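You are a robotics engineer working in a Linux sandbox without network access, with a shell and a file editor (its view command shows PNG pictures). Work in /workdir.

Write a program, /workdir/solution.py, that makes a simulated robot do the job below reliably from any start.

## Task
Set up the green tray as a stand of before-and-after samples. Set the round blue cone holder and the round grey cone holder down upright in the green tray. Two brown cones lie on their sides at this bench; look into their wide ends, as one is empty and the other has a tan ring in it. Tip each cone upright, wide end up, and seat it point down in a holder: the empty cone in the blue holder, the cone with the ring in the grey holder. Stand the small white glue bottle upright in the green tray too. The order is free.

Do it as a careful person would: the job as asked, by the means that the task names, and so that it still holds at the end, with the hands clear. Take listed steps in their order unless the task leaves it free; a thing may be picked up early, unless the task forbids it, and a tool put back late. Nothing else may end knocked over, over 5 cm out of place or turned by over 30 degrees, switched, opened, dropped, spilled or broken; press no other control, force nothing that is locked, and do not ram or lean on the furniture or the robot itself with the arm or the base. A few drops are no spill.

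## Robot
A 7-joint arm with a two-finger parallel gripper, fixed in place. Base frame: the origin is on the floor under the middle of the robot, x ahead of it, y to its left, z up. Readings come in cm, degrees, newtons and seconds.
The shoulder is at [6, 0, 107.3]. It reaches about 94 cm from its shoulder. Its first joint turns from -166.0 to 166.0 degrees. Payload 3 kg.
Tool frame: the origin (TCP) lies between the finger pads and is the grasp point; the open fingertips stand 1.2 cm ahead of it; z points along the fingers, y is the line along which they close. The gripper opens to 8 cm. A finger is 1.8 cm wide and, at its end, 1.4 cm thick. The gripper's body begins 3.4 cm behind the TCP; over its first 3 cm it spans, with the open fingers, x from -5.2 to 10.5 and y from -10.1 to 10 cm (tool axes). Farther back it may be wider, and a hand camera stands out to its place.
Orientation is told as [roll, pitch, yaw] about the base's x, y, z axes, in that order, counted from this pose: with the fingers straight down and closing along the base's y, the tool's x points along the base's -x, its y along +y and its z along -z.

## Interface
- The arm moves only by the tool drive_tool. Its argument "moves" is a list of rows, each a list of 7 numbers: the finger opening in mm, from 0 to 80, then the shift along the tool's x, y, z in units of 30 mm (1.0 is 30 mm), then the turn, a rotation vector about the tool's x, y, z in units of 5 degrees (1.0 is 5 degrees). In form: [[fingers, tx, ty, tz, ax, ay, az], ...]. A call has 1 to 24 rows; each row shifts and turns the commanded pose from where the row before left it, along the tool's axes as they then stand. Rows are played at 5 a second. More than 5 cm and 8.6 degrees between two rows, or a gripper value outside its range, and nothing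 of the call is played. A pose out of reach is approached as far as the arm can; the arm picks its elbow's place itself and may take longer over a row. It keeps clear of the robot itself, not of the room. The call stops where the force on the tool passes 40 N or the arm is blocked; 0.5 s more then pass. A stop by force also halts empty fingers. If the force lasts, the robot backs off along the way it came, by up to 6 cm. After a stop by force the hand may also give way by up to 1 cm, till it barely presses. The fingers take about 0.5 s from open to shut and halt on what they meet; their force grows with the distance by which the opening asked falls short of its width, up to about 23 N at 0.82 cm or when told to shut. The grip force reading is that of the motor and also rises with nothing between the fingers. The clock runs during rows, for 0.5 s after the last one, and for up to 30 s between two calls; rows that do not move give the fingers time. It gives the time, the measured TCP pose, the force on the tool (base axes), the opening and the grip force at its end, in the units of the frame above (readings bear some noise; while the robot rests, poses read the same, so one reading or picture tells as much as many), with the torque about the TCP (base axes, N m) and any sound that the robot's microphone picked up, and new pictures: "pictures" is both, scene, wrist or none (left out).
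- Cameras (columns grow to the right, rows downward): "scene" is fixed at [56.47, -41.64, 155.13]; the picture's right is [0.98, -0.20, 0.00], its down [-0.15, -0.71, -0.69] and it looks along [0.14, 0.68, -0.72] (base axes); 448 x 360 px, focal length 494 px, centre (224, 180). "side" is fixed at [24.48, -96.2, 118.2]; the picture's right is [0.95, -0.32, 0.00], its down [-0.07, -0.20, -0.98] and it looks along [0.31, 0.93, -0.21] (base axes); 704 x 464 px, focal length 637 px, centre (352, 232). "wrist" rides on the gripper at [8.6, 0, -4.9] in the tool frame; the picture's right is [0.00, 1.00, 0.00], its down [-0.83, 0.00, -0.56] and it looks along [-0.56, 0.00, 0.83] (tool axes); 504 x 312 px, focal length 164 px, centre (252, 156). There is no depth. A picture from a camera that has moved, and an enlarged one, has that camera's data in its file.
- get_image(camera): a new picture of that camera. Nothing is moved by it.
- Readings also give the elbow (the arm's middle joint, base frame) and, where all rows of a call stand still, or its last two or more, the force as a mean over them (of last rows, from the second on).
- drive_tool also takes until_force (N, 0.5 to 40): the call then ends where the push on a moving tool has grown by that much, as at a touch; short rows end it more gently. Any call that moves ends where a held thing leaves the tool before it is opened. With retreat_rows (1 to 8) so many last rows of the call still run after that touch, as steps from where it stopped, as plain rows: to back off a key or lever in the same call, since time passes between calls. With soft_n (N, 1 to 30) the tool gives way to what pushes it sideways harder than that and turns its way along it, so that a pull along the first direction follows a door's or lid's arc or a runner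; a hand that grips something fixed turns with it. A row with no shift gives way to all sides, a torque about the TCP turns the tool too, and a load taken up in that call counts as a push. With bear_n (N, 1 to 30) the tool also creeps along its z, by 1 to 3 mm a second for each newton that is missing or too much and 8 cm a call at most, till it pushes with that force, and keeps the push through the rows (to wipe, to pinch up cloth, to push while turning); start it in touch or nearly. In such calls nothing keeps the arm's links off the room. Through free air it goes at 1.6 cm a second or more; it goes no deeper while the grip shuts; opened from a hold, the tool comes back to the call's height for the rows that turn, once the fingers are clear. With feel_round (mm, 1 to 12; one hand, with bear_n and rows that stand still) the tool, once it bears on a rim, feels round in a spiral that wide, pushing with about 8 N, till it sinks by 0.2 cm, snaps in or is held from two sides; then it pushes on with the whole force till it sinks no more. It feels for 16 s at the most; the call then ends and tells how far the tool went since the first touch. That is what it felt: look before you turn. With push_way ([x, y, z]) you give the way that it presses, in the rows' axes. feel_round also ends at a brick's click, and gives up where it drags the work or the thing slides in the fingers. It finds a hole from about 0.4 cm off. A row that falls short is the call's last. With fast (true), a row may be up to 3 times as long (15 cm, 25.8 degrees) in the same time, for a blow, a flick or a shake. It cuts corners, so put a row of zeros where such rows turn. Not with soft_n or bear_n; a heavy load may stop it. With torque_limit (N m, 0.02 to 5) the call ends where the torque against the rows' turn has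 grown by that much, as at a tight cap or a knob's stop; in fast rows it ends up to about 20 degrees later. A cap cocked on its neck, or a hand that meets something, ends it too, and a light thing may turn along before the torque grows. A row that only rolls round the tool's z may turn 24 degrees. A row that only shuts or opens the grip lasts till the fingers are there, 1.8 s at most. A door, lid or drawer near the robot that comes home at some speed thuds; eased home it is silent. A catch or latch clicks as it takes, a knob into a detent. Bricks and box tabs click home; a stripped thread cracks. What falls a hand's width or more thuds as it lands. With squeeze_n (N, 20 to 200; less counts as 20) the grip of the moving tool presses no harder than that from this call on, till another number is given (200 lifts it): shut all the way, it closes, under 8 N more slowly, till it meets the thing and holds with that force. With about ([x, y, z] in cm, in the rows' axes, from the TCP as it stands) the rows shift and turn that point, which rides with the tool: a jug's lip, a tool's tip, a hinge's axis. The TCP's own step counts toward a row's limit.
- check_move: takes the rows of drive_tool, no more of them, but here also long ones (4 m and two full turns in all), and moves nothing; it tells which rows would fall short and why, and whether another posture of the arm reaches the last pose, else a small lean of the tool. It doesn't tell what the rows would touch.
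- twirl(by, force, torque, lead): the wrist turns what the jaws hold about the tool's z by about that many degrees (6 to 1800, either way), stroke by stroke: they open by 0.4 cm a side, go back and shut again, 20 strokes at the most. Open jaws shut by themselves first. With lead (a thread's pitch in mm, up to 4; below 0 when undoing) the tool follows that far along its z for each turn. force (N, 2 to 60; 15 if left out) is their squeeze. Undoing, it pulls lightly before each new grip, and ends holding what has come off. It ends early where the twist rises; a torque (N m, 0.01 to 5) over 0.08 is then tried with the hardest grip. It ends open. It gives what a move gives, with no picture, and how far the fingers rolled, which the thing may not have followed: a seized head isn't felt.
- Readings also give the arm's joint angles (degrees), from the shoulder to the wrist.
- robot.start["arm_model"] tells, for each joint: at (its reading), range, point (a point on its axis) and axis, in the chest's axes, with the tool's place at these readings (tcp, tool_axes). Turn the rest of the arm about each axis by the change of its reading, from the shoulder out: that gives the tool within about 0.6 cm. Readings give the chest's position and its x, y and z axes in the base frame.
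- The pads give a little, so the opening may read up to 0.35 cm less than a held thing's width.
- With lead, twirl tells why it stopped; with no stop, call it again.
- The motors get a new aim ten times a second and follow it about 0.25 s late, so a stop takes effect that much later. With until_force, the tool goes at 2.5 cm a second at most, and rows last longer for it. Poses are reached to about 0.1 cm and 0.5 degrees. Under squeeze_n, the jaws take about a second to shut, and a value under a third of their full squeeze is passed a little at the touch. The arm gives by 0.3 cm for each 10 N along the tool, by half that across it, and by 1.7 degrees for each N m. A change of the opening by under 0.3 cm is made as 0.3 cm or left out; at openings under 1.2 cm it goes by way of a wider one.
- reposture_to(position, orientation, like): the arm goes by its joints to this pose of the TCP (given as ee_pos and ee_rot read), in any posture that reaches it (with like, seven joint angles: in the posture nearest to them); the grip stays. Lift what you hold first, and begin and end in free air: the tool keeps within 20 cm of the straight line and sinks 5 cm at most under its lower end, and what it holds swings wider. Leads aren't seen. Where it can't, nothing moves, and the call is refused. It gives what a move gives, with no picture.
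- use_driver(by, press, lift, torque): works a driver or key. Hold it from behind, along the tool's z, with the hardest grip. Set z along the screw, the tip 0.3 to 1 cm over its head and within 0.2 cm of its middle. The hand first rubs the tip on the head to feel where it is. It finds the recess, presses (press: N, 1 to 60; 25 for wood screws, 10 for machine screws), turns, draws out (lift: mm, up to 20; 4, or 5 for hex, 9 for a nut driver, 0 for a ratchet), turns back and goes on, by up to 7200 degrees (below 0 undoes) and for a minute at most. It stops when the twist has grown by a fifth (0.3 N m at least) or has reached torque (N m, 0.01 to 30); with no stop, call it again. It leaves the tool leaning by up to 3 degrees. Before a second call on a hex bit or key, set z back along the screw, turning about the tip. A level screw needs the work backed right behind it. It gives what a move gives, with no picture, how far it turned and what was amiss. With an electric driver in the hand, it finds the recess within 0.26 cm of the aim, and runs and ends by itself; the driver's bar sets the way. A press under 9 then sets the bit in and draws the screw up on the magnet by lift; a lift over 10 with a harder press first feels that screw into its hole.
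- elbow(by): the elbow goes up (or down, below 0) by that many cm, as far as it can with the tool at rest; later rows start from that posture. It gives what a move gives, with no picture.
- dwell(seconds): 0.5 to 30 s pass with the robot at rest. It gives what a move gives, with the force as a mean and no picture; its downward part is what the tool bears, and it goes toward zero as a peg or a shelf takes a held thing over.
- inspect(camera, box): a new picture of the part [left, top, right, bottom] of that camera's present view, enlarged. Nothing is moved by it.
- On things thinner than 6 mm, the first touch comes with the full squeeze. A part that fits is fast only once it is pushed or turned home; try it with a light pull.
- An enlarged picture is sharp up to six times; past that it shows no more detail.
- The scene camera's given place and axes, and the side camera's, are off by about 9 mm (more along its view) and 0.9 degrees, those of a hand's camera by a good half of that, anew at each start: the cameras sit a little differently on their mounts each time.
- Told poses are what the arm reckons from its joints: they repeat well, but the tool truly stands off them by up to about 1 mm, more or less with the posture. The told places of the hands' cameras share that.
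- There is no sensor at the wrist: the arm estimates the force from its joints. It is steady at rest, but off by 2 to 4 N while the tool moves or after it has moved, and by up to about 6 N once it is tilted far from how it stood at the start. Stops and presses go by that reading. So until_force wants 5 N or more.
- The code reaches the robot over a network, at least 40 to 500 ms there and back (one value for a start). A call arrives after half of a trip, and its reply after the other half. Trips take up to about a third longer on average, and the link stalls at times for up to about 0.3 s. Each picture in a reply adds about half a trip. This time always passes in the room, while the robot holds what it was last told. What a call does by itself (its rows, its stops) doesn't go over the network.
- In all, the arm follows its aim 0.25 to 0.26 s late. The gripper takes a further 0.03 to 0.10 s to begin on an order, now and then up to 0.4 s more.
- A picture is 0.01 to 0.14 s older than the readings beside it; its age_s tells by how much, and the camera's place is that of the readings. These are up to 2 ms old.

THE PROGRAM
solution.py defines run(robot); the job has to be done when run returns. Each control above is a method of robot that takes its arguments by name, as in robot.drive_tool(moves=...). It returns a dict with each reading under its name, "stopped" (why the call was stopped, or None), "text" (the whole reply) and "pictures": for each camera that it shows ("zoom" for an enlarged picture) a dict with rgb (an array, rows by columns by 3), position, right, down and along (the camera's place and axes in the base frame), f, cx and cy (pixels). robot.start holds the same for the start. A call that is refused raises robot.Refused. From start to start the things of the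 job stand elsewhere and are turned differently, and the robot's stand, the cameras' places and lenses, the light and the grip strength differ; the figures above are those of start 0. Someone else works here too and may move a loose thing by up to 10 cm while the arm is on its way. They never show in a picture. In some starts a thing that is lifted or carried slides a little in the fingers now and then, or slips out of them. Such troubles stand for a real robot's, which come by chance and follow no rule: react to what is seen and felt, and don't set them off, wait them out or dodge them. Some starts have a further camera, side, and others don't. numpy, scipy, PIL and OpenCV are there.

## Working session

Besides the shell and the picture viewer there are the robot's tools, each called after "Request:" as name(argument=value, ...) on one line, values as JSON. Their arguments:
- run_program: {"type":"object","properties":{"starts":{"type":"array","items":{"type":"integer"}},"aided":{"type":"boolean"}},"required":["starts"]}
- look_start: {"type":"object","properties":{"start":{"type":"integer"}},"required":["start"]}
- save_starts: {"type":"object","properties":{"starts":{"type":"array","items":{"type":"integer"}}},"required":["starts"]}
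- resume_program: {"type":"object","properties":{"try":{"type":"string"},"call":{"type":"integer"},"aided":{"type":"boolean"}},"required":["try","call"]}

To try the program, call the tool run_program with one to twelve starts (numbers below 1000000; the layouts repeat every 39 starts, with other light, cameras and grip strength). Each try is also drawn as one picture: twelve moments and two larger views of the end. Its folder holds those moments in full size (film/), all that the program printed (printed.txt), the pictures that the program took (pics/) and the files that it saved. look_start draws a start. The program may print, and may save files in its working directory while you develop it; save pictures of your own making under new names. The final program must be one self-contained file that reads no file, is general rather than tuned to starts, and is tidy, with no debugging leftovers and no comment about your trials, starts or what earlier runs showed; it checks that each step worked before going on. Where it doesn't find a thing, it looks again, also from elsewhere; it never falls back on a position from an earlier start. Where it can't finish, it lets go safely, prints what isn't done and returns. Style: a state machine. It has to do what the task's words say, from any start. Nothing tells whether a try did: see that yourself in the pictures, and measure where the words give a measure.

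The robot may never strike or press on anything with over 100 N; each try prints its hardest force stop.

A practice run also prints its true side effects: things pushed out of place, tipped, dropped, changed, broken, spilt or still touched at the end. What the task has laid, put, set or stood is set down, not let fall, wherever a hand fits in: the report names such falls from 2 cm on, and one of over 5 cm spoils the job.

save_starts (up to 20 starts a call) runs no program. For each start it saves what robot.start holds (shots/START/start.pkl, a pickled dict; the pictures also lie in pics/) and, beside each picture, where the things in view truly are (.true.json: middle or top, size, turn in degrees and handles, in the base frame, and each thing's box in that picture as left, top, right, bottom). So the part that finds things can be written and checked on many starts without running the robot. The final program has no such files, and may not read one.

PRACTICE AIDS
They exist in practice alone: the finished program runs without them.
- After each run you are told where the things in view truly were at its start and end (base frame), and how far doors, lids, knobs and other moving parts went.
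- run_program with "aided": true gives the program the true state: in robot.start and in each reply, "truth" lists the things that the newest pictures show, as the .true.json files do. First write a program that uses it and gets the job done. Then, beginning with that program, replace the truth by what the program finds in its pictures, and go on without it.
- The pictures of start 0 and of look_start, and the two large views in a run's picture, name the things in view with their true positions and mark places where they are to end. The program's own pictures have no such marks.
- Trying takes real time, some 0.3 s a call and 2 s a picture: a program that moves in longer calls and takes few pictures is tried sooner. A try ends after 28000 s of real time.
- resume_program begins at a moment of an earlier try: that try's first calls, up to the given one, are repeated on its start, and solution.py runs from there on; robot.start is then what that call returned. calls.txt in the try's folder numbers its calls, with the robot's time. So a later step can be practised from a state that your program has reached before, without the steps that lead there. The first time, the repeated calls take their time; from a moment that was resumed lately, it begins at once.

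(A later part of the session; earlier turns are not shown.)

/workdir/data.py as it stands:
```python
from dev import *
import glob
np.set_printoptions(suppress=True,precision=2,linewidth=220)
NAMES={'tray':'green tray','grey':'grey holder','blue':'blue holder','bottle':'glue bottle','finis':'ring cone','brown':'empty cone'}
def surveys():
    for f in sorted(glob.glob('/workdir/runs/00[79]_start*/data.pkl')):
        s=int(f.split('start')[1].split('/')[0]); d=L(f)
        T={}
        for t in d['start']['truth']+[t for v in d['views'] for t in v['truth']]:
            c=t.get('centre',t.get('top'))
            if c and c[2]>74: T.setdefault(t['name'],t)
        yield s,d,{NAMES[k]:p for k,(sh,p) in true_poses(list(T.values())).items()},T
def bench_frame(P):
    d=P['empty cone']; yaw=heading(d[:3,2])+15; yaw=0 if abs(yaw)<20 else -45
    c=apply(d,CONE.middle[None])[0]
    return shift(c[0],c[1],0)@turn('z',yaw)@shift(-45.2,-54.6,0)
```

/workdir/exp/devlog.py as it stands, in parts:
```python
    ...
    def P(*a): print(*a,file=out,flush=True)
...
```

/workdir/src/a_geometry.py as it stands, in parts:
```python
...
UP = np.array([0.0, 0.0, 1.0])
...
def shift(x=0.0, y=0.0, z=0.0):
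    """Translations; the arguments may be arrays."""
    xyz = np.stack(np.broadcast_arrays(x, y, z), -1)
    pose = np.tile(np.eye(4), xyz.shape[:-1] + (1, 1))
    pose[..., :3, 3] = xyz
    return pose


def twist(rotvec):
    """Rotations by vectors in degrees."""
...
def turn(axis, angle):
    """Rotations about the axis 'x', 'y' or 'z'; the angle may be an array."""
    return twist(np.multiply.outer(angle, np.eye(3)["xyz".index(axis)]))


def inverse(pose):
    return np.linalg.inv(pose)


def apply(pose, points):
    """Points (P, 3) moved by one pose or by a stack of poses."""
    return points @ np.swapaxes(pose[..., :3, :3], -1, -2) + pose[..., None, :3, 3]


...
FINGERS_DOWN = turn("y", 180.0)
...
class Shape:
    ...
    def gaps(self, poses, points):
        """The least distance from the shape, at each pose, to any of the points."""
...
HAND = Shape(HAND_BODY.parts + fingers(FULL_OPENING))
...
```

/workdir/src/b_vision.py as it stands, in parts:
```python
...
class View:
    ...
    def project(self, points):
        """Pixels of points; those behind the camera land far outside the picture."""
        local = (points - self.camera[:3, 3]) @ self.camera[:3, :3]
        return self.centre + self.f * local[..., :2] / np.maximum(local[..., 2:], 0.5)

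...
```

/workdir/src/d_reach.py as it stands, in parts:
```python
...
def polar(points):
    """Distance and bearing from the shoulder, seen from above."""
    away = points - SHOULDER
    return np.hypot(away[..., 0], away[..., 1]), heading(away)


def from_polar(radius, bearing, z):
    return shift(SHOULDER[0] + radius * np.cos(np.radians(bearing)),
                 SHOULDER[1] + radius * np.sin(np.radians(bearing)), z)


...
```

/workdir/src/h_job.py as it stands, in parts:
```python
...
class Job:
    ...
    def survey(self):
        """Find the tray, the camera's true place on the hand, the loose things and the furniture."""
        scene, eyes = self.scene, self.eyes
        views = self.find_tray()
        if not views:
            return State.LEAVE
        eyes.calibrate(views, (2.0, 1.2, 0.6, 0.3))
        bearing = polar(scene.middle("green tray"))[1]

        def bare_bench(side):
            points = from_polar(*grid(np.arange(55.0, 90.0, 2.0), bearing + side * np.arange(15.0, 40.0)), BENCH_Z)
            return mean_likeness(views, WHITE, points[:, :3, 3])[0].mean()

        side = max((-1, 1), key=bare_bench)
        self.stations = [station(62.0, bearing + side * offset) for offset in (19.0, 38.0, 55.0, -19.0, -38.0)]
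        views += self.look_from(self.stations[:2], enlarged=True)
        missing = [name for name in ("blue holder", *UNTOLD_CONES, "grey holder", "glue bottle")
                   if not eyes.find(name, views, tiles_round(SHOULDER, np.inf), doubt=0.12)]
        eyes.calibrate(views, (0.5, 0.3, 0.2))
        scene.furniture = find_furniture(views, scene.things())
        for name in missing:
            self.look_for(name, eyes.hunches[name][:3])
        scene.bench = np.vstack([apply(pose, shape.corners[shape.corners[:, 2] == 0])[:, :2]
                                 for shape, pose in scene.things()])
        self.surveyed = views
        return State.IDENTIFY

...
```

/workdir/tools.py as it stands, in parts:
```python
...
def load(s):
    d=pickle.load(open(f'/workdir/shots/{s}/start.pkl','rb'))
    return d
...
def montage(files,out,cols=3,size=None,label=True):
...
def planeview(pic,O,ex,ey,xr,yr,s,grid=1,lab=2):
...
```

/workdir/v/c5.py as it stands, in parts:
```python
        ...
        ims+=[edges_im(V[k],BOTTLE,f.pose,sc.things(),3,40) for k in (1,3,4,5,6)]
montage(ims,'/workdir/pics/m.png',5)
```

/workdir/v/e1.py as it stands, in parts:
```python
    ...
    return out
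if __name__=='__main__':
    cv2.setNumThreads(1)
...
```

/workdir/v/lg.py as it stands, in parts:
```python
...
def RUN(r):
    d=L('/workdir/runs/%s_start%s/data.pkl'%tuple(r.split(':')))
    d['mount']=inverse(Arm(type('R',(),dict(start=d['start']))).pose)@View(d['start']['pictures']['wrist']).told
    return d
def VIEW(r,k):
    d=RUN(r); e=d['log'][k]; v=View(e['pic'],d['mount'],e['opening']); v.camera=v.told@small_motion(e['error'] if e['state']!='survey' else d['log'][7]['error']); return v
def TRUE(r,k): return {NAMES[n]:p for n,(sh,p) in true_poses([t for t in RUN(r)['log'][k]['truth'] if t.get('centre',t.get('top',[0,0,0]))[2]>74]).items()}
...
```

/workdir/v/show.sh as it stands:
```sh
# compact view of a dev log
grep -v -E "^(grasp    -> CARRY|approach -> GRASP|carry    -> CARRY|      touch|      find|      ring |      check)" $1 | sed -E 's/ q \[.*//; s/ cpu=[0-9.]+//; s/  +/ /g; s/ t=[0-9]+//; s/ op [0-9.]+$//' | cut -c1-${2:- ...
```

Request:
run_program(starts=[0,1,5,9,10,11,12,13,14,15], aided=true)

```text
start 0: the program ran to its end; ended at 308 s after 174 calls; force stops 0; side effects: none; picture: runs/013_start0/film.png
truly, at the start (base frame, cm): cone holder middle [92.5, 20.8, 77.6], turned -44.0 degrees; green packing tray top [53.3, 32.1, 75.4], turned -47.0 degrees; cone holder middle [80.0, 23.6, 77.6], turned 64.0 degrees; brown cone middle [70.6, 6.6, 76.8], turned 30.0 degrees; blue cone holder top [92.5, 20.8, 75.5], turned -44.0 degrees; finished cone middle [44.3, 31.1, 77.2], turned 128.0 degrees; grey cone holder top [80.0, 23.6, 75.5], turned 64.0 degrees; glue bottle middle [96.2, 8.8, 80.4], turned 178.0 degrees
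truly, at the end (base frame, cm): cone holder middle [59.4, 37.8, 78.0], turned 24.0 degrees; green packing tray top [53.3, 32.1, 75.4], turned -47.0 degrees; cone holder middle [51.3, 22.5, 78.0], turned 28.0 degrees; brown cone middle [59.4, 37.8, 80.8], turned -156.0 degrees; blue cone holder top [59.4, 37.8, 75.9], turned 24.0 degrees; finished cone middle [51.3, 22.5, 80.8], turned 88.0 degrees; grey cone holder top [51.3, 22.5, 75.9], turned 28.0 degrees; glue bottle middle [53.3, 32.1, 80.8], turned 4.0 degrees; green packing tray middle [53.3, 32.1, 77.5], turned -47.0 degrees; black backpack middle [42.7, 62.8, 82.5], turned -45.0 degrees; tied cable coil middle [67.5, 61.9, 75.8], turned -105.0 degrees
The stand of samples is set up.

start 1: the program ran to its end; ended at 353 s after 223 calls; force stops 0; side effects: none; picture: runs/013_start1/film.png
truly, at the start (base frame, cm): cone holder middle [32.9, 81.1, 77.6], turned -172.0 degrees; green packing tray top [13.0, 71.0, 75.4], turned 0.0 degrees; cone holder middle [33.0, 61.0, 77.6], turned 0.0 degrees; brown cone middle [45.2, 59.6, 76.8], turned 75.0 degrees; blue cone holder top [32.9, 81.1, 75.5], turned -172.0 degrees; finished cone middle [7.6, 63.7, 77.2], turned 175.0 degrees; grey cone holder top [33.0, 61.0, 75.5], turned 0.0 degrees; glue bottle middle [50.5, 79.1, 80.4], turned -26.0 degrees; green packing tray middle [13.0, 71.0, 77.5], turned 0.0 degrees; backpack strap middle [-11.2, 53.6, 67.6]; black backpack middle [-14.2, 79.6, 82.5], turned 0.0 degrees
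truly, at the end (base frame, cm): cone holder middle [13.2, 63.3, 78.0], turned 131.0 degrees; green packing tray top [13.0, 71.0, 75.4], turned 0.0 degrees; cone holder middle [7.8, 79.0, 78.0], turned -28.0 degrees; brown cone middle [13.2, 63.3, 80.8], turned 131.0 degrees; blue cone holder top [13.2, 63.3, 75.9], turned 131.0 degrees; finished cone middle [7.8, 79.0, 80.8], turned -148.0 degrees; grey cone holder top [7.8, 79.0, 75.9], turned -28.0 degrees; glue bottle middle [13.2, 70.8, 80.8], turned 80.0 degrees; green packing tray middle [13.0, 71.0, 77.5], turned 0.0 degrees; black backpack middle [-14.2, 79.6, 82.5], turned 0.0 degrees; tied cable coil middle [4.0, 96.5, 75.8], turned -60.0 degrees; orange box middle [10.0, 110.7, 117.0], turned 6.0 degrees; marker pen middle [-2.5, 109.2, 115.4], turned -4.0 degrees; blue label box middle [19.5, 111.5, 115.9], turned 6.0 degrees; marker pen middle [32.5, 108.8, 115.4], turned 3.0 degrees
truly, parts that move: drill feed lever turns from 0 (shut) to 75 (open) degrees: -0 at the start, -0 to -0 on the way, -0 at the end
The stand of samples is set up.

start 5: the program ran to its end; ended at 253 s after 140 calls; force stops 0; side effects: none; picture: runs/013_start5/film.png
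truly, at the start (base frame, cm): cone holder middle [92.8, 22.0, 77.6], turned 95.0 degrees; green packing tray top [59.3, 41.6, 75.4], turned -46.0 degrees; cone holder middle [67.2, 23.1, 77.6], turned -46.0 degrees; brown cone middle [77.7, 13.7, 76.8], turned 30.0 degrees; blue cone holder top [92.8, 22.0, 75.5], turned 95.0 degrees; finished cone middle [50.2, 40.4, 77.2], turned 129.0 degrees; grey cone holder top [67.2, 23.1, 75.5], turned -46.0 degrees; glue bottle middle [90.2, 4.5, 80.4], turned 27.0 degrees; green packing tray middle [59.3, 41.6, 77.5], turned -46.0 degrees; backpack strap middle [33.5, 49.4, 67.6]; black backpack middle [49.8, 69.9, 82.5], turned -45.0 degrees; backpack strap middle [27.4, 55.3, 64.6]
truly, at the end (base frame, cm): cone holder middle [53.5, 35.9, 78.0], turned 36.0 degrees; green packing tray top [59.3, 41.6, 75.4], turned -46.0 degrees; cone holder middle [69.0, 43.4, 78.0], turned -87.0 degrees; brown cone middle [53.5, 35.9, 80.8], turned 96.0 degrees; blue cone holder top [53.5, 35.9, 75.9], turned 36.0 degrees; finished cone middle [69.0, 43.4, 80.8], turned 93.0 degrees; grey cone holder top [69.0, 43.4, 75.9], turned -87.0 degrees; glue bottle middle [59.4, 41.6, 80.8], turned 50.0 degrees; green packing tray middle [59.3, 41.6, 77.5], turned -46.0 degrees; black backpack middle [49.8, 69.9, 82.5], turned -45.0 degrees; tied cable coil middle [74.6, 68.9, 75.8], turned -105.0 degrees; marker pen middle [79.0, 82.5, 115.4], turned -49.0 degrees
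truly, parts that move: drill feed lever turns from 0 (shut) to 75 (open) degrees: -0 at the start, -0 to -0 on the way, -0 at the end
The stand of samples is set up.

start 9: the program ran to its end; ended at 322 s after 170 calls; force stops 1, the hardest at 40 N; side effects: none; picture: runs/013_start9/film.png
truly, at the start (base frame, cm): cone holder middle [95.3, 12.8, 77.6], turned 19.0 degrees; green packing tray top [54.1, 32.8, 75.4], turned -129.0 degrees; cone holder middle [75.2, 20.0, 77.6], turned 151.0 degrees; brown cone middle [70.6, 6.7, 76.8], turned 30.0 degrees; blue cone holder top [95.3, 12.8, 75.5], turned 19.0 degrees; finished cone middle [51.8, 41.6, 77.2], turned 46.0 degrees; grey cone holder top [75.2, 20.0, 75.5], turned 151.0 degrees; glue bottle middle [77.1, -0.9, 80.4], turned -59.0 degrees; green packing tray middle [54.1, 32.8, 77.5], turned -129.0 degrees; black backpack middle [42.7, 62.8, 82.5], turned -45.0 degrees; backpack strap middle [26.4, 42.3, 67.6]
truly, at the end (base frame, cm): cone holder middle [44.4, 33.9, 78.0], turned -17.0 degrees; green packing tray top [54.1, 32.8, 75.4], turned -129.0 degrees; cone holder middle [57.0, 23.4, 78.0], turned 158.0 degrees; brown cone middle [44.4, 33.9, 80.8], turned -137.0 degrees; blue cone holder top [44.4, 33.9, 75.9], turned -17.0 degrees; finished cone middle [57.0, 23.4, 80.8], turned -142.0 degrees; grey cone holder top [57.0, 23.4, 75.9], turned 158.0 degrees; glue bottle middle [54.1, 32.7, 80.8], turned -125.0 degrees; green packing tray middle [54.1, 32.8, 77.5], turned -129.0 degrees; black backpack middle [42.7, 62.8, 82.5], turned -45.0 degrees; tied cable coil middle [67.5, 61.9, 75.8], turned -105.0 degrees; orange box middle [81.8, 67.7, 117.0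], turned -39.0 degrees
truly, parts that move: drill feed lever turns from 0 (shut) to 75 (open) degrees: -0 at the start, -0 to -0 on the way, -0 at the end; drill quill slides from 0 (shut) to 46 (open) mm: -0 at the start, -0 to -0 on the way, -0 at the end; drill chuck turns from 0 (shut) to 360 (open) degrees: 0 at the start, 0 to 0 on the way, 0 at the end
The stand of samples is set up.

start 10: the program ran to its end; ended at 225 s after 232 calls; force stops 0; side effects: none; picture: runs/013_start10/film.png
truly, at the start (base frame, cm): cone holder middle [42.8, 72.2, 77.6], turned 80.0 degrees; green packing tray top [11.9, 72.4, 75.4], turned 180.0 degrees; cone holder middle [33.0, 61.0, 77.6], turned 0.0 degrees; brown cone middle [45.2, 59.6, 76.8], turned 75.0 degrees; blue cone holder top [42.8, 72.2, 75.5], turned 80.0 degrees; finished cone middle [17.4, 79.7, 77.2], turned -5.0 degrees; grey cone holder top [33.0, 61.0, 75.5], turned 0.0 degrees; glue bottle middle [56.0, 72.5, 80.4], turned -173.0 degrees; black backpack middle [-14.2, 79.6, 82.5], turned 0.0 degrees; drill quill middle [-42.0, 68.0, 102.0], slid to -0.0 (shut 0.0, open 4.6); backpack strap middle [-11.2, 53.6, 67.6]; drill feed lever middle [-35.3, 73.7, 111.5], turned to -0.0 degrees (shut 0.0, open 75.0); drill chuck middle [-42.0, 68.0, 95.0], turned to 0.0 degrees (shut 0.0, open 360.0); backpack strap middle [-19.7, 53.5, 64.6]; green packing tray middle [11.9, 72.4, 77.5], turned 180.0 degrees; drill cable middle [-17.8, 60.1, 58.5]
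truly, at the end (base frame, cm): cone holder middle [42.8, 72.2, 77.6], turned 80.0 degrees; green packing tray top [11.9, 72.4, 75.4], turned 180.0 degrees; cone holder middle [6.3, 80.6, 78.0], turned -30.0 degrees; brown cone middle [45.2, 59.6, 76.8], turned 75.0 degrees; blue cone holder top [42.8, 72.2, 75.5], turned 80.0 degrees; finished cone middle [16.3, 70.0, 77.2], turned 34.0 degrees; grey cone holder top [6.3, 80.6, 75.9], turned -30.0 degrees; glue bottle middle [56.0, 72.5, 80.4], turned -173.0 degrees; green packing tray middle [11.9, 72.4, 77.5], turned 180.0 degrees; black backpack middle [-14.2, 79.6, 82.5], turned 0.0 degrees; backpack strap middle [-11.2, 53.6, 67.6]; tied cable coil middle [4.0, 96.5, 75.8], turned -60.0 degrees
truly, parts that move: drill quill slides from 0 (shut) to 46 (open) mm: -0 at the start, -0 to -0 on the way, -0 at the end; drill feed lever turns from 0 (shut) to 75 (open) degrees: -0 at the start, -0 to -0 on the way, -0 at the end; drill chuck turns from 0 (shut) to 360 (open) degrees: 0 at the start, 0 to 0 on the way, 0 at the end
Not in place: ring cone, blue holder, empty cone, glue bottle

start 11: the program ran to its end; ended at 295 s after 143 calls; force stops 0; side effects: none; picture: runs/013_start11/film.png
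truly, at the start (base frame, cm): cone holder middle [33.1, 72.8, 77.6], turned 132.0 degrees; green packing tray top [13.0, 66.0, 75.4], turned 0.0 degrees; cone holder middle [32.1, 59.8, 77.6], turned -1.0 degrees; brown cone middle [45.2, 54.6, 76.8], turned 75.0 degrees; blue cone holder top [33.1, 72.8, 75.5], turned 132.0 degrees; finished cone middle [7.6, 58.7, 77.2], turned 175.0 degrees; grey cone holder top [32.1, 59.8, 75.5], turned -1.0 degrees; glue bottle middle [56.3, 74.7, 80.4], turned -147.0 degrees; green packing tray middle [13.0, 66.0, 77.5], turned 0.0 degrees
truly, at the end (base frame, cm): cone holder middle [7.4, 57.9, 78.0], turned -153.0 degrees; green packing tray top [13.0, 66.0, 75.4], turned 0.0 degrees; cone holder middle [7.5, 74.1, 78.0], turned -30.0 degrees; brown cone middle [7.4, 57.9, 80.8], turned 147.0 degrees; finished cone middle [7.5, 74.1, 80.8], turned -150.0 degrees; grey cone holder top [7.5, 74.1, 75.9], turned -30.0 degrees; glue bottle middle [13.0, 66.1, 80.8], turned -95.0 degrees; green packing tray middle [13.0, 66.0, 77.5], turned 0.0 degrees; black backpack middle [-14.2, 74.6, 82.5], turned 0.0 degrees; tied cable coil middle [4.0, 91.5, 75.8], turned -60.0 degrees; marker pen middle [-2.5, 104.2, 115.4], turned -4.0 degrees; orange box middle [10.0, 105.7, 117.0], turned 6.0 degrees; blue label box middle [19.5, 106.5, 115.9], turned 6.0 degrees; drill feed lever middle [-35.3, 68.7, 111.5], turned to -0.0 degrees (shut 0.0, open 75.0); marker pen middle [32.5, 103.8, 115.4], turned 3.0 degrees
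truly, parts that move: drill feed lever turns from 0 (shut) to 75 (open) degrees: -0 at the start, -0 to -0 on the way, -0 at the end
The stand of samples is set up.

start 12: the program ran to its end; ended at 276 s after 133 calls; force stops 0; side effects: none; picture: runs/013_start12/film.png
truly, at the start (base frame, cm): cone holder middle [53.6, 69.7, 77.6], turned -74.0 degrees; green packing tray top [13.0, 66.0, 75.4], turned 0.0 degrees; cone holder middle [33.0, 56.0, 77.6], turned 0.0 degrees; brown cone middle [45.2, 54.6, 76.8], turned 75.0 degrees; blue cone holder top [53.6, 69.7, 75.5], turned -74.0 degrees; finished cone middle [7.6, 58.7, 77.2], turned 175.0 degrees; grey cone holder top [33.0, 56.0, 75.5], turned 0.0 degrees; glue bottle middle [58.2, 52.8, 80.4], turned 15.0 degrees; green packing tray middle [13.0, 66.0, 77.5], turned 0.0 degrees
truly, at the end (base frame, cm): cone holder middle [12.7, 57.9, 78.0], turned 81.0 degrees; green packing tray top [13.0, 66.0, 75.4], turned 0.0 degrees; cone holder middle [17.9, 74.2, 78.0], turned 18.0 degrees; brown cone middle [12.7, 57.9, 80.8], turned 141.0 degrees; blue cone holder top [12.7, 57.9, 75.9], turned 81.0 degrees; finished cone middle [17.9, 74.2, 80.8], turned 138.0 degrees; grey cone holder top [17.9, 74.2, 75.9], turned 18.0 degrees; glue bottle middle [7.0, 74.2, 80.8], turned 124.0 degrees; green packing tray middle [13.0, 66.0, 77.5], turned 0.0 degrees; black backpack middle [-14.2, 74.6, 82.5], turned 0.0 degrees; tied cable coil middle [4.0, 91.5, 75.8], turned -60.0 degrees; orange box middle [10.0, 105.7, 117.0], turned 6.0 degrees; blue label box middle [19.5, 106.5, 115.9], turned 6.0 degrees; drill feed lever middle [-35.3, 68.7, 111.5], turned to -0.0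 degrees (shut 0.0, open 75.0); marker pen middle [32.5, 103.8, 115.4], turned 3.0 degrees
truly, parts that move: drill feed lever turns from 0 (shut) to 75 (open) degrees: -0 at the start, -0 to -0 on the way, -0 at the end
The stand of samples is set up.

start 13: the program ran to its end; ended at 312 s after 149 calls; force stops 0; side effects: none; picture: runs/013_start13/film.png
truly, at the start (base frame, cm): cone holder middle [49.7, 76.0, 77.6], turned 81.0 degrees; green packing tray top [13.0, 66.0, 75.4], turned 0.0 degrees; cone holder middle [35.9, 71.1, 77.6], turned 86.0 degrees; brown cone middle [45.2, 54.6, 76.8], turned 75.0 degrees; blue cone holder top [49.7, 76.0, 75.5], turned 81.0 degrees; finished cone middle [7.6, 58.7, 77.2], turned 175.0 degrees; grey cone holder top [35.9, 71.1, 75.5], turned 86.0 degrees; glue bottle middle [57.3, 61.1, 80.4], turned 120.0 degrees; backpack strap middle [-11.2, 48.6, 67.6]; black backpack middle [-14.2, 74.6, 82.5], turned 0.0 degrees; drill feed lever middle [-35.3, 68.7, 111.5], turned to -0.0 degrees (shut 0.0, open 75.0); drill quill middle [-42.0, 63.0, 102.0], slid to -0.0 (shut 0.0, open 4.6); drill chuck middle [-42.0, 63.0, 95.0], turned to 0.0 degrees (shut 0.0, open 360.0); backpack strap middle [-19.7, 48.5, 64.6]; green packing tray middle [13.0, 66.0, 77.5], turned 0.0 degrees
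truly, at the end (base frame, cm): cone holder middle [18.5, 65.9, 78.0], turned 67.0 degrees; green packing tray top [13.0, 66.0, 75.4], turned 0.0 degrees; cone holder middle [7.4, 74.2, 78.0], turned 82.0 degrees; brown cone middle [18.5, 65.9, 80.8], turned -113.0 degrees; blue cone holder top [18.5, 65.9, 75.9], turned 67.0 degrees; finished cone middle [7.4, 74.2, 80.8], turned -158.0 degrees; grey cone holder top [7.4, 74.2, 75.9], turned 82.0 degrees; glue bottle middle [12.9, 57.8, 80.8], turned 40.0 degrees; green packing tray middle [13.0, 66.0, 77.5], turned 0.0 degrees; black backpack middle [-14.2, 74.6, 82.5], turned 0.0 degrees; tied cable coil middle [4.0, 91.5, 75.8], turned -60.0 degrees; marker pen middle [-2.5, 104.2, 115.4], turned -4.0 degrees; orange box middle [10.0, 105.7, 117.0], turned 6.0 degrees; blue label box middle [19.5, 106.5, 115.9], turned 6.0 degrees; drill feed lever middle [-35.3, 68.7, 111.5], turned to -0.0 degrees (shut 0.0, open 75.0)
truly, parts that move: drill feed lever turns from 0 (shut) to 75 (open) degrees: -0 at the start, -0 to -0 on the way, -0 at the end; drill quill slides from 0 (shut) to 46 (open) mm: -0 at the start, -0 to -0 on the way, -0 at the end; drill chuck turns from 0 (shut) to 360 (open) degrees: 0 at the start, 0 to 0 on the way, 0 at the end
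The stand of samples is set up.

start 14: the program ran to its end; ended at 260 s after 148 calls; force stops 0; side effects: none; picture: runs/013_start14/film.png
truly, at the start (base frame, cm): cone holder middle [34.2, 85.3, 77.6], turned 76.0 degrees; green packing tray top [13.8, 62.8, 75.4], turned 0.0 degrees; cone holder middle [47.1, 75.1, 77.6], turned 123.0 degrees; brown cone middle [45.2, 54.6, 76.8], turned 75.0 degrees; blue cone holder top [34.2, 85.3, 75.5], turned 76.0 degrees; finished cone middle [8.4, 55.5, 77.2], turned 175.0 degrees; grey cone holder top [47.1, 75.1, 75.5], turned 123.0 degrees; glue bottle middle [57.2, 52.2, 80.4], turned 48.0 degrees; backpack strap middle [-11.2, 48.6, 67.6]; green packing tray middle [13.8, 62.8, 77.5], turned 0.0 degrees; black backpack middle [-14.2, 74.6, 82.5], turned 0.0 degrees; drill switch middle [-42.0, 57.8, 106.4], turned to -12.0 degrees (shut -12.0, open 12.0); drill feed lever middle [-35.3, 68.7, 111.5], turned to -0.0 degrees (shut 0.0, open 75.0)
truly, at the end (base frame, cm): cone holder middle [13.7, 54.6, 78.0], turned 81.0 degrees; green packing tray top [13.8, 62.8, 75.4], turned 0.0 degrees; cone holder middle [8.1, 71.0, 78.0], turned 161.0 degrees; brown cone middle [13.7, 54.6, 80.8], turned 141.0 degrees; blue cone holder top [13.7, 54.6, 75.9], turned 81.0 degrees; finished cone middle [8.1, 71.0, 80.8], turned -139.0 degrees; grey cone holder top [8.1, 71.0, 75.9], turned 161.0 degrees; glue bottle middle [13.8, 62.8, 80.8], turned 99.0 degrees; green packing tray middle [13.8, 62.8, 77.5], turned 0.0 degrees; black backpack middle [-14.2, 74.6, 82.5], turned 0.0 degrees; tied cable coil middle [4.0, 91.5, 75.8], turned -60.0 degrees; orange box middle [10.0, 105.7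, 117.0], turned 6.0 degrees; marker pen middle [-2.5, 104.2, 115.4], turned -4.0 degrees
truly, parts that move: drill switch turns from -12 (shut) to 12 (open) degrees: -12 at the start, -12 to -12 on the way, -12 at the end; drill feed lever turns from 0 (shut) to 75 (open) degrees: -0 at the start, -0 to -0 on the way, -0 at the end
The stand of samples is set up.

start 15: the program ran to its end; ended at 175 s after 90 calls; force stops 0; side effects: none; picture: runs/013_start15/film.png
truly, at the start (base frame, cm): cone holder middle [96.1, 12.8, 77.6], turned -104.0 degrees; green packing tray top [55.9, 37.5, 75.4], turned -45.0 degrees; cone holder middle [62.9, 16.3, 77.6], turned -45.0 degrees; brown cone middle [70.6, 6.6, 76.8], turned 30.0 degrees; blue cone holder top [96.1, 12.8, 75.5], turned -104.0 degrees; finished cone middle [46.9, 36.1, 77.2], turned 130.0 degrees; grey cone holder top [62.9, 16.3, 75.5], turned -45.0 degrees; glue bottle middle [84.8, -1.5, 80.4], turned 53.0 degrees; green packing tray middle [55.9, 37.5, 77.5], turned -45.0 degrees
truly, at the end (base frame, cm): cone holder middle [101.2, 14.4, 77.6], turned -104.0 degrees; green packing tray top [55.9, 37.5, 75.4], turned -45.0 degrees; cone holder middle [61.7, 43.2, 78.0], turned -150.0 degrees; brown cone middle [70.6, 6.6, 76.8], turned 30.0 degrees; blue cone holder top [101.2, 14.4, 75.5], turned -104.0 degrees; finished cone middle [61.7, 43.2, 80.8], turned 150.0 degrees; grey cone holder top [61.7, 43.2, 75.9], turned -150.0 degrees; glue bottle middle [55.9, 37.6, 80.8], turned 89.0 degrees; green packing tray middle [55.9, 37.5, 77.5], turned -45.0 degrees; black backpack middle [42.7, 62.8, 82.5], turned -45.0 degrees; tied cable coil middle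 [67.5, 61.9, 75.8], turned -105.0 degrees; orange box middle [81.8, 67.7, 117.0], turned -39.0 degrees; marker pen middle [71.9, 75.4, 115.4], turned -49.0 degrees; blue label box middle [89.1, 61.5, 115.9], turned -39.0 degrees; marker pen middle [96.4, 50.4, 115.4], turned -42.0 degrees; drill feed lever middle [23.6, 73.5, 111.5], turned to -0.0 degrees (shut 0.0, open 75.0)
truly, parts that move: drill feed lever turns from 0 (shut) to 75 (open) degrees: -0 at the start, -0 to -0 on the way, -0 at the end
Not in place: blue holder, empty cone
```

```bash
cd /workdir && cat > v/ev.sh <<'E'
# notable events of a dev log
grep -E "STOP|FAILED|GONE|MOVED|UNTWIST|find .* (True|False)|grasp    -> PLAN|Traceback|Error|carry    -> PLAN" $1 | sed -E 's/ cpu=[0-9.]+//; s/  +/ /g' | cut -c1-${2:-140} | uniq -c | head -${3:-14}
E
for s in 0 1 5 9 11 12 13 14; do echo "== $s $(grep ' ring [fs]' runs/013_start$s/dev.txt | awk '{printf "%.2f ",$4}')"; bash v/ev.sh runs/013_start$s/dev.txt; done; echo == 15;  bash v/show.sh runs/013_start15/dev.txt | tail -12; echo == 10; bash v/show.sh runs/013_start10/dev.txt | sed -n 9,30p; grep -m4 check: runs/013_start10/dev.txt | cut -c1-200
```

```text
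== 0 0.26 -1.08 
      1  travel FAILED r82.7 a8 z89.1 tilt50 to-25 from r43.6 a26 z95.4 tilt32 to5
      1  travel FAILED r57.4 a34 z81.2 tilt40 to-165 from r78.9 a9 z80.3 tilt40 to4
== 1 0.15 -1.58 
      1  find glue bottle False 
      1  find grey holder True grey err [ 0.02 -0.12 0. ] yaw -0 tilt 0/0
      1  track grey holder MOVED grey err [ 0.02 -0.12 0. ] yaw -0 tilt 0/0
      1 grasp -> PLAN t=204 pic=33 op 8.00
      1 grasp -> PLAN t=220 pic=35 op 8.00
== 5 0.64 -0.62 
== 9 -1.28 0.39 
      1  find second cone False 
      1  track second cone GONE 
      1  find second cone True 
      1  find grey holder False 
      1  track grey holder GONE grey err [-3.36 -5.59 0. ] yaw 3 tilt 0/0
      1 grasp -> PLAN t=93 pic=14 op 8.00
      1  find grey holder True grey err [-0.08 0.04 0. ] yaw -2 tilt 0/0
      1  STOP stopped in row 24: the force on the tool passed its limit at 40 N (the readings are from after the stop); the commanded pose is now th
      1  travel FAILED r71.9 a-6 z88.6 tilt32 to99 from r71.5 a-6 z88.7 tilt32 to100
== 11 0.55 -0.86 
== 12 0.39 -1.13 
== 13 0.59 -0.92 
      1  find blue holder True blue err [-0.12 -0.06 0. ] yaw 23 tilt 0/0
      1  track blue holder MOVED blue err [-0.12 -0.06 0. ] yaw 23 tilt 0/0
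      1 grasp -> PLAN t=191 pic=26 op 8.00
== 14 0.10 -1.77 
== 15
 slid 0.22 0.5
carry -> PLACE pic=23 glue err [-0.01 0.02 0.04] yaw 7 tilt 0/1
place -> PLAN pic=24 glue err [-0.04 0.05 0. ] yaw 3 tilt 0/0
plan -> APPROACH pic=24 blue holder final=0 | r90.0 a8 z79.9 tilt50 to-16 | r76.0 a10 z79.9 tilt50 to-78
 track blue holder MOVED blue err [-0.22 0.14 0. ] yaw 2 tilt 0/0
approach -> PLAN pic=25 blue err [-0.22 0.14 0. ] yaw 2 tilt 0/0
plan -> REVIEW pic=25 
 track empty cone HIDDEN empty err [-0.03 0.14 -0.05] yaw -0 tilt 71/71
 track blue holder HIDDEN blue err [-0.22 0.14 0. ] yaw 2 tilt 0/0
review -> PLAN pic=27
plan -> LEAVE pic=27 
leave -> None pic=27 
== 10
identify -> PLAN pic=20
plan -> APPROACH pic=20 grey holder final=1 | r66.7 a66 z78.9 tilt24 to117 | r80.6 a90 z79.3 tilt24 to60
carry -> PLACE pic=24 grey err [-0.07 0.04 0.02] yaw -0 tilt 0/0
place -> PLAN pic=25 grey err [-0.01 0.08 0. ] yaw -0 tilt 0/0
plan -> APPROACH pic=25 ring cone final=1 | r76.1 a82 z79.8 tilt45 to-19 | r80.1 a89 z85.9 tilt32 to61
 slid 0.23 1.0
 travel FAILED r80.3 a89 z92.1 tilt31 to61 from r67.7 a79 z94.6 tilt33 to16
 travel FAILED r80.3 a89 z92.1 tilt31 to61 from r67.7 a79 z94.6 tilt33 to16
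 travel FAILED r76.0 a82 z80.9 tilt45 to-19 from r67.7 a79 z94.6 tilt33 to16
carry -> PLACE pic=29 ring err [-0.2 0.08 0.18] yaw -1 tilt 57/58
 track ring cone MOVED ring err [-0.03 0.01 -0.05] yaw -0 tilt 71/71
place -> PLAN pic=30 ring err [-0.03 0.01 -0.05] yaw -0 tilt 71/71
plan -> APPROACH pic=30 glue bottle final=1 | r87.9 a55 z79.3 tilt40 to-11 | r72.3 a90 z79.7 tilt40 to45
 travel FAILED r81.0 a56 z87.7 tilt40 to-12 from r61.9 a78 z90.7 tilt33 to18
approach -> PLAN pic=30 glue err [0.03 0.03 0. ] yaw -7 tilt 0/0
plan -> APPROACH pic=30 blue holder final=1 | r81.0 a63 z78.7 tilt12 to-36 | r81.4 a82 z79.1 tilt12 to-45
 travel FAILED r79.1 a64 z89.5 tilt12 to-37 from r61.9 a78 z90.7 tilt33 to18
approach -> PLAN pic=30 blue err [-0. -0.02 0. ] yaw -8 tilt 0/0
plan -> APPROACH pic=30 blue holder final=1 | r81.0 a63 z78.7 tilt12 to9 | r81.4 a82 z79.1 tilt12 to60
 travel FAILED r78.7 a63 z89.5 tilt12 to10 from r61.9 a78 z90.7 tilt33 to18
approach -> PLAN pic=30 blue err [-0. -0.02 0. ] yaw -8 tilt 0/0
plan -> APPROACH pic=30 blue holder final=1 | r81.0 a63 z78.7 tilt12 to-21 | r81.4 a82 z79.1 tilt12 to-30
      check: would fall short: row 1, 2, 3, 4, 5, 6, 7, 8, 9, 10, 11, 12, 13, 14, 15, 16, 17, 18, 19, 20, 21, 22, 23, 24 (row 1: joint 5, 6 at its end (1 is at the shoulder); short by 0.7 cm and 6.0 d
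      check: would fall short: row 6, 7, 8, 9, 10, 11, 12, 13, 14, 15, 16, 17, 18, 19, 20, 21, 22, 23, 24 (row 6: joint 5, 6 at its end (1 is at the shoulder); short by 1.6 cm and 13.0 degrees; anothe
      check: would fall short: row 1, 2, 3, 4, 5, 6, 7, 8, 9, 10, 11, 12, 13, 14, 15, 16, 17, 18, 19, 20, 21, 22, 23, 24 (row 1: joint 5, 6 at its end (1 is at the shoulder); short by 0.7 cm and 6.0 d
      check: would fall short: row 5, 6, 7, 8, 9, 10, 11, 12, 13, 14, 15, 16, 17, 18, 19, 20, 21, 22, 23, 24 (row 5: joint 5, 6 at its end (1 is at the shoulder); short by 1.0 cm and 7.0 degrees; anot
```

```bash
cd /workdir && f() { sed -E 's/ cpu=[0-9.]+//; s/  +/ /g' | cut -c1-170; }; grep -A7 "pic=25 ring cone" runs/013_start10/dev.txt | f; grep -m2 -E "carry    -> PLACE.*ring|place    -> PLAN.*ring" runs/013_start10/dev.txt | f; echo; grep -B4 -A6 STOP runs/013_start9/dev.txt | f;  echo; grep -B4 -A1 "grasp    -> PLAN" runs/013_start1/dev.txt | f; python -c "
from tools import *
print(load(0)['arm_model']['range'])"; grep -m3 -A3 "track second cone GONE" runs/013_start9/dev.txt | f; sed -n 1,22p runs/013_start10/dev.txt | f | grep -E "find|track|ring "
```

```text
plan -> APPROACH t=159 pic=25 ring cone final=1 | r76.1 a82 z79.8 tilt45 to-19 | r80.1 a89 z85.9 tilt32 to61
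approach -> GRASP t=163 pic=26 ring err [-0.05 0.01 -0.05] yaw -0 tilt 71/71 op 8.00 q [103 42 -6 105 78 -22 90]
grasp -> CARRY t=172 pic=27 op 6.98
 slid 0.23 1.0
 travel FAILED r80.3 a89 z92.1 tilt31 to61 from r67.7 a79 z94.6 tilt33 to16
carry -> CARRY t=177 pic=28 ring err [-0.08 0.09 0.17] yaw -1 tilt 70/71 op 6.98 q [ 57 43 31 78 162 -33 -60]
 check: would fall short: row 1, 2, 3, 4, 5, 6, 7, 8, 9, 10, 11, 12, 13, 14, 15, 16, 17, 18, 19, 20, 21, 22, 23, 24 (row 1: joint 5, 6 at its end (1 is at the shoulder); 
 check: would fall short: row 6, 7, 8, 9, 10, 11, 12, 13, 14, 15, 16, 17, 18, 19, 20, 21, 22, 23, 24 (row 6: joint 5, 6 at its end (1 is at the shoulder); short by 1.6 cm
carry -> PLACE t=177 pic=29 ring err [-0.2 0.08 0.18] yaw -1 tilt 57/58 op 6.98 q [ 57 43 31 78 162 -33 -60]
place -> PLAN t=190 pic=30 ring err [-0.03 0.01 -0.05] yaw -0 tilt 71/71 op 7.96 q [ 43 38 45 100 143 -23 -43]

carry -> PLACE t=163 pic=25 ring err [ 0.07 0.06 -0.07] yaw 0 tilt 0/1 op 6.99 q [ -5 45 25 83 16 99 -142]
 touch z=85.75 [-0.3, 0.2, 0.6]
place -> PLAN t=170 pic=26 ring err [ 0.07 0.04 -0.06] yaw 3 tilt 0/1 op 8.00 q [ -1 67 23 41 11 119 -139]
plan -> APPROACH t=170 pic=26 glue bottle final=1 | r71.2 a-1 z79.3 tilt32 to94 | r56.3 a42 z79.7 tilt32 to105
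 STOP stopped in row 24: the force on the tool passed its limit at 40 N (the readings are from after the stop); the commanded pose is now the measured one [-1.0, -0.6, 1.
 travel FAILED r71.9 a-6 z88.6 tilt32 to99 from r71.5 a-6 z88.7 tilt32 to100
approach -> PLAN t=182 pic=26 glue err [ 0.09 -0.03 0. ] yaw 2 tilt 0/0 op 8.00 q [ 0 50 -19 74 46 76 54]
plan -> APPROACH t=182 pic=26 blue holder final=0 | r89.9 a8 z79.9 tilt42 to-9 | r78.9 a12 z79.9 tilt42 to-73
approach -> GRASP t=200 pic=27 blue err [-0.03 0.12 0. ] yaw -1 tilt 0/0 op 8.00 q [ 7 52 -2 81 -40 6 -134]
grasp -> CARRY t=209 pic=28 op 5.86
carry -> CARRY t=213 pic=29 blue err [-0.05 0.07 -0.02] yaw 1 tilt 0/0 op 5.86 q [ 31 65 -19 64 -32 52 -77]

 touch z=82.20 [0.3, -1.1, -0.7]
place -> PLAN t=192 pic=30 glue err [-1.03 -0.7 -0. ] yaw 48 tilt 0/0 op 8.00 q [ 76 53 -23 87 -34 -8 -126]
plan -> APPROACH t=192 pic=30 glue bottle final=1 | r90.0 a61 z79.3 tilt48 to-9 | r71.0 a84 z79.7 tilt48 to15
approach -> GRASP t=195 pic=31 glue err [-0.99 -0.73 -0. ] yaw 48 tilt 0/0 op 8.00 q [ 72 56 -20 84 -35 -7 -127]
grasp -> PLAN t=204 pic=33 op 8.00
plan -> APPROACH t=204 pic=33 glue bottle final=0 | r90.6 a60 z82.0 tilt50 to1 | r77.1 a65 z82.0 tilt50 to-4
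approach -> GRASP t=216 pic=34 glue err [-0.1 -0.1 -0. ] yaw 5 tilt 0/0 op 8.00 q [ 47 73 48 43 108 -31 -147]
grasp -> PLAN t=220 pic=35 op 8.00
plan -> APPROACH t=220 pic=35 glue bottle final=0 | r90.9 a60 z82.0 tilt50 to-4 | r78.7 a63 z82.0 tilt50 to8
[[-164.0, 164.0], [-99.0, 99.0], [-164.0, 164.0], [6.0, 174.0], [-164.0, 164.0], [-33.0, 179.0], [-209.0, 119.0]]
 track second cone GONE 
 find second cone True 
 ring second cone 0.39450264
identify -> PLAN t=83 pic=12 [-0.37 0.28 -0.02 -0.1 0.01 -0.06] 3194
 find blue holder False 
 find first cone False 
 find second cone False 
 find glue bottle False 
 find second cone False 
 find second cone False 
 ring first cone 0.38102365
 ring second cone -1.6032897
 ring cone [17.34 79.76 77.15] ring err [-0.06 0.06 -0.05] yaw 0 tilt 71/71
```

```bash
cd /workdir/v && cat > f1.py <<'E'
from lg import *
def top(r,F=None,k=4):
    d=RUN(r); T={}
    for j in range(7): T.update(TRUE(r,j))
    B=inverse(bench_frame(T)); F=d['furniture'] if F is None else F; P=apply(B,F)
    im=np.full((75*k,140*k,3),255,np.uint8); px=lambda p:(int((p[0]+45)*k),int((110-p[1])*k))
    for p in P[np.argsort(P[:,2])]:
        h=(p[2]-75)/45; cv2.circle(im,px(p),3,(int(255*(1-h)),int(200*(1-abs(2*h-1))),int(255*h)),-1)
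    for a,b in [((70,50),(70,98)),((-45,98),(70,98)),((-2.7,55),(-2.7,94))]: cv2.line(im,px(a),px(b),(0,0,0),1)
    for n,p in T.items(): cv2.circle(im,px((B@p)[:3,3]),4,(0,140,0),1)
    cv2.putText(im,r,(5,15),0,0.5,(0,0,0),1); return im
if __name__=='__main__':
    ims=[top('013:%d'%s) for s in (0,1,5,9,10,12)]
    r='013:9'; F=RUN(r)['furniture']
    for k in (3,5):
        v=VIEW(r,k); im=v.rgb[:,:,::-1].copy()
        for u in v.project(F).astype(int):
            if abs(u).max()<2000: cv2.circle(im,tuple(u),0,(0,255,255),-1)
        ims.append(im)
    ims.append(cv2.resize(RUN(r)['start']['pictures']['scene']['rgb'][:,:,::-1],None,fx=.85,fy=.85))
    montage(ims,'/workdir/pics/m.png',3)
    T={}
    for j in range(7): T.update(TRUE(r,j))
    B=inverse(bench_frame(T)); print(apply(B,from_polar(71.5,-6,88.7)[None,:3,3]), apply(B,T['glue bottle'][None,:3,3]))
    print(apply(B@fk if 0 else B@from_polar(71.5,-6,88.7)@turn('z',-6+100)@turn('y',-32)@FINGERS_DOWN,np.array([[0,0,-29.],[0,0,-10]])))
E
python f1.py
```

```text
[[59.82 49.18 88.7 ]] [[55.17 53.82 75.  ]]
[[ 71.42  39.1  113.29]
 [ 63.82  45.7   97.18]]
```

View /workdir/pics/m.png

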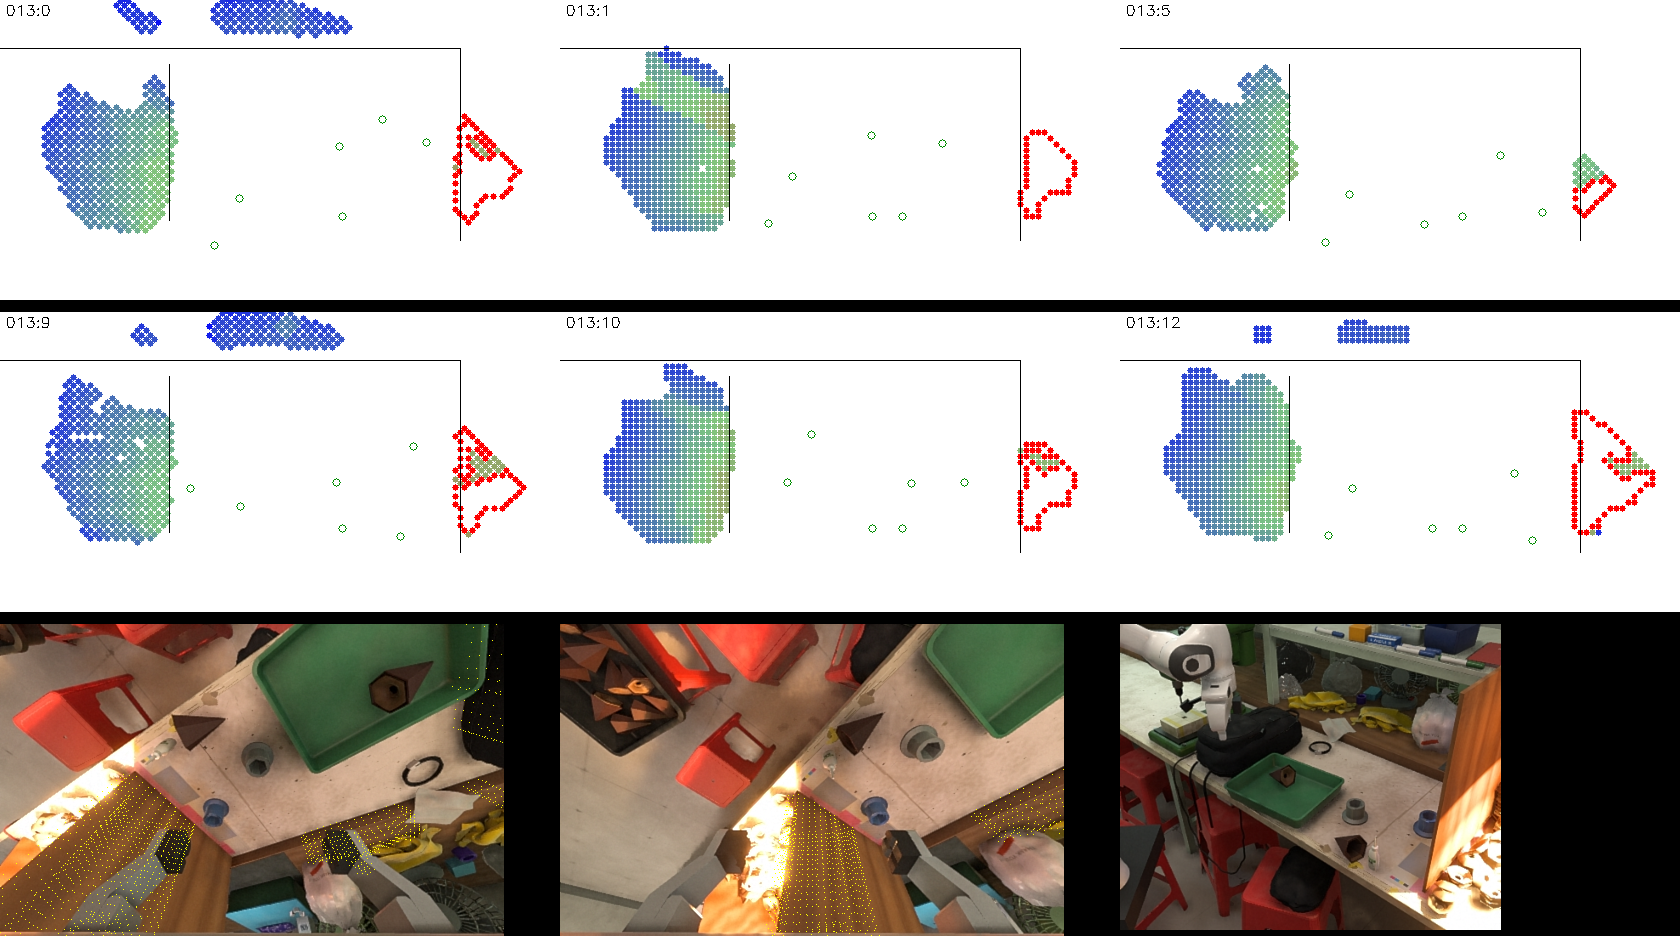

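```bash
cd /workdir/v && cat >> lg.py <<'E'
def fk(m,q):
    T=np.eye(4); pts=[]
    for a,p,ax,x in zip(m['at'],m['point'],m['axis'],q):
        p=np.array(p)+[0,0,107.3]; pts.append(apply(T,p[None])[0]); T=T@shift(*p)@twist(np.array(ax)*(x-a))@shift(*-p)
    E=shift(*(np.array(m['tcp'])+[0,0,107.3])); E[:3,:3]=np.array(m['tool_axes']).T
    return T@E,np.array(pts)
E
cat > f2.py <<'E'
from lg import *
r='013:9'; d=RUN(r); T={}
for j in range(7): T.update(TRUE(r,j))
B=inverse(bench_frame(T)); E,pts=fk(d['start']['arm_model'],[0,50,-19,74,46,76,54])
print(E[:3,3],polar(E[:3,3])); print(apply(B,pts))
for p in HAND.parts[:6]: w=apply(B@E,p); print(w.min(0),w.max(0), w[w[:,0].argmax()])
print(HAND.gaps(E[None],d['furniture']))
E
python f2.py; grep -n "" ../runs/013_start9/calls.txt | awk -F'[ :]+' '$3>169 && $3<184'; ls ../runs/013_start9/film
```

```text
[76.83 -7.1  87.99] (np.float64(71.18881292079442), np.float64(-5.727466658776524))
[[  4.26   4.18 107.3 ]
 [  4.26   4.18 107.3 ]
 [ 21.38  21.3  127.61]
 [ 26.82  22.94 121.63]
 [ 59.71  39.89 108.44]
 [ 59.71  39.89 108.44]
 [ 63.39  45.86  96.5 ]]
[52.92 36.28 89.72] [72.38 56.7  98.98] [72.38 51.36 95.37]
[61.19 42.17 88.75] [67.13 47.95 93.95] [67.13 44.7  92.15]
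[53.24 49.67 95.77] [ 58.94  55.15 100.87] [58.94 51.76 98.83]
[56.2  46.88 96.61] [62.18 52.4  99.02] [62.18 47.78 97.72]
[55.64 35.45 94.51] [ 69.7   49.98 103.59] [69.7  45.66 99.9 ]
[61.51 35.14 98.76] [ 75.13  48.29 115.08] [ 75.13  41.09 111.38]
[1.93]
82:82 169.5 s drive_tool
83:83 169.6 s get_image
84:84 170.9 s check_move
85:85 176.4 s drive_tool
86:86 182.0 s drive_tool
00_0s.png
01_22s.png
02_63s.png
03_79s.png
04_99s.png
05_120s.png
06_143s.png
07_169s.png
08_206s.png
09_244s.png
10_290s.png
11_322s.png
```

```bash
cd /workdir/v && cat > f3.py <<'E'
from lg import *
from tools import planeview
ims=[]
for r,k in (('013:9',3),('013:9',1),('013:12',3),('013:12',5)):
    T={}
    for j in range(7): T.update(TRUE(r,j))
    B=bench_frame(T); v=VIEW(r,k); c=v.camera
    pic=dict(RUN(r)['log'][k]['pic'],position=c[:3,3],right=c[:3,0],down=c[:3,1],along=c[:3,2])
    ims.append(planeview(pic,apply(B,np.array([[70.,0,125]]))[0],B[:3,1],-UP,(40,75),(0,54),9,5,5))
montage(ims,'/workdir/pics/m.png',4)
E
python f3.py
```

```text
(no output)
```

View /workdir/pics/m.png

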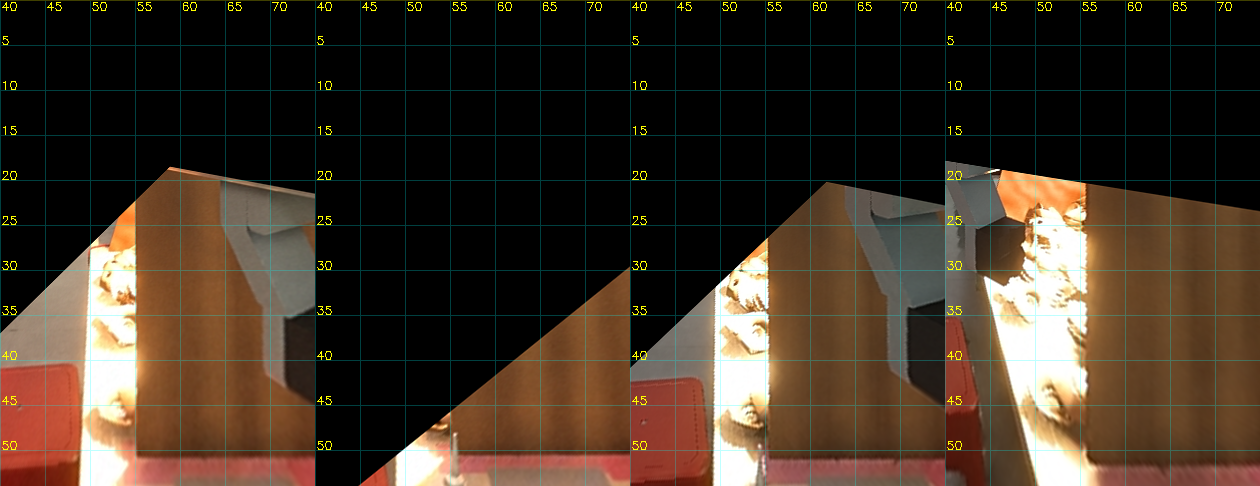

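```bash
cd /workdir && cat > solution.py <<'E'
def run(robot):
    print(robot.start['ee_pos'],robot.start['ee_rot'],robot.start['joint angles'])
    robot.get_image(camera='scene'); robot.inspect(camera='scene',box=[250,60,448,300]); robot.get_image(camera='wrist')
E
awk '$2>171 && $2<178' runs/013_start10/calls.txt | head
```

```text
86 172.5 s drive_tool
87 172.6 s get_image
88 173.2 s check_move
89 177.3 s drive_tool
90 177.4 s get_image
```

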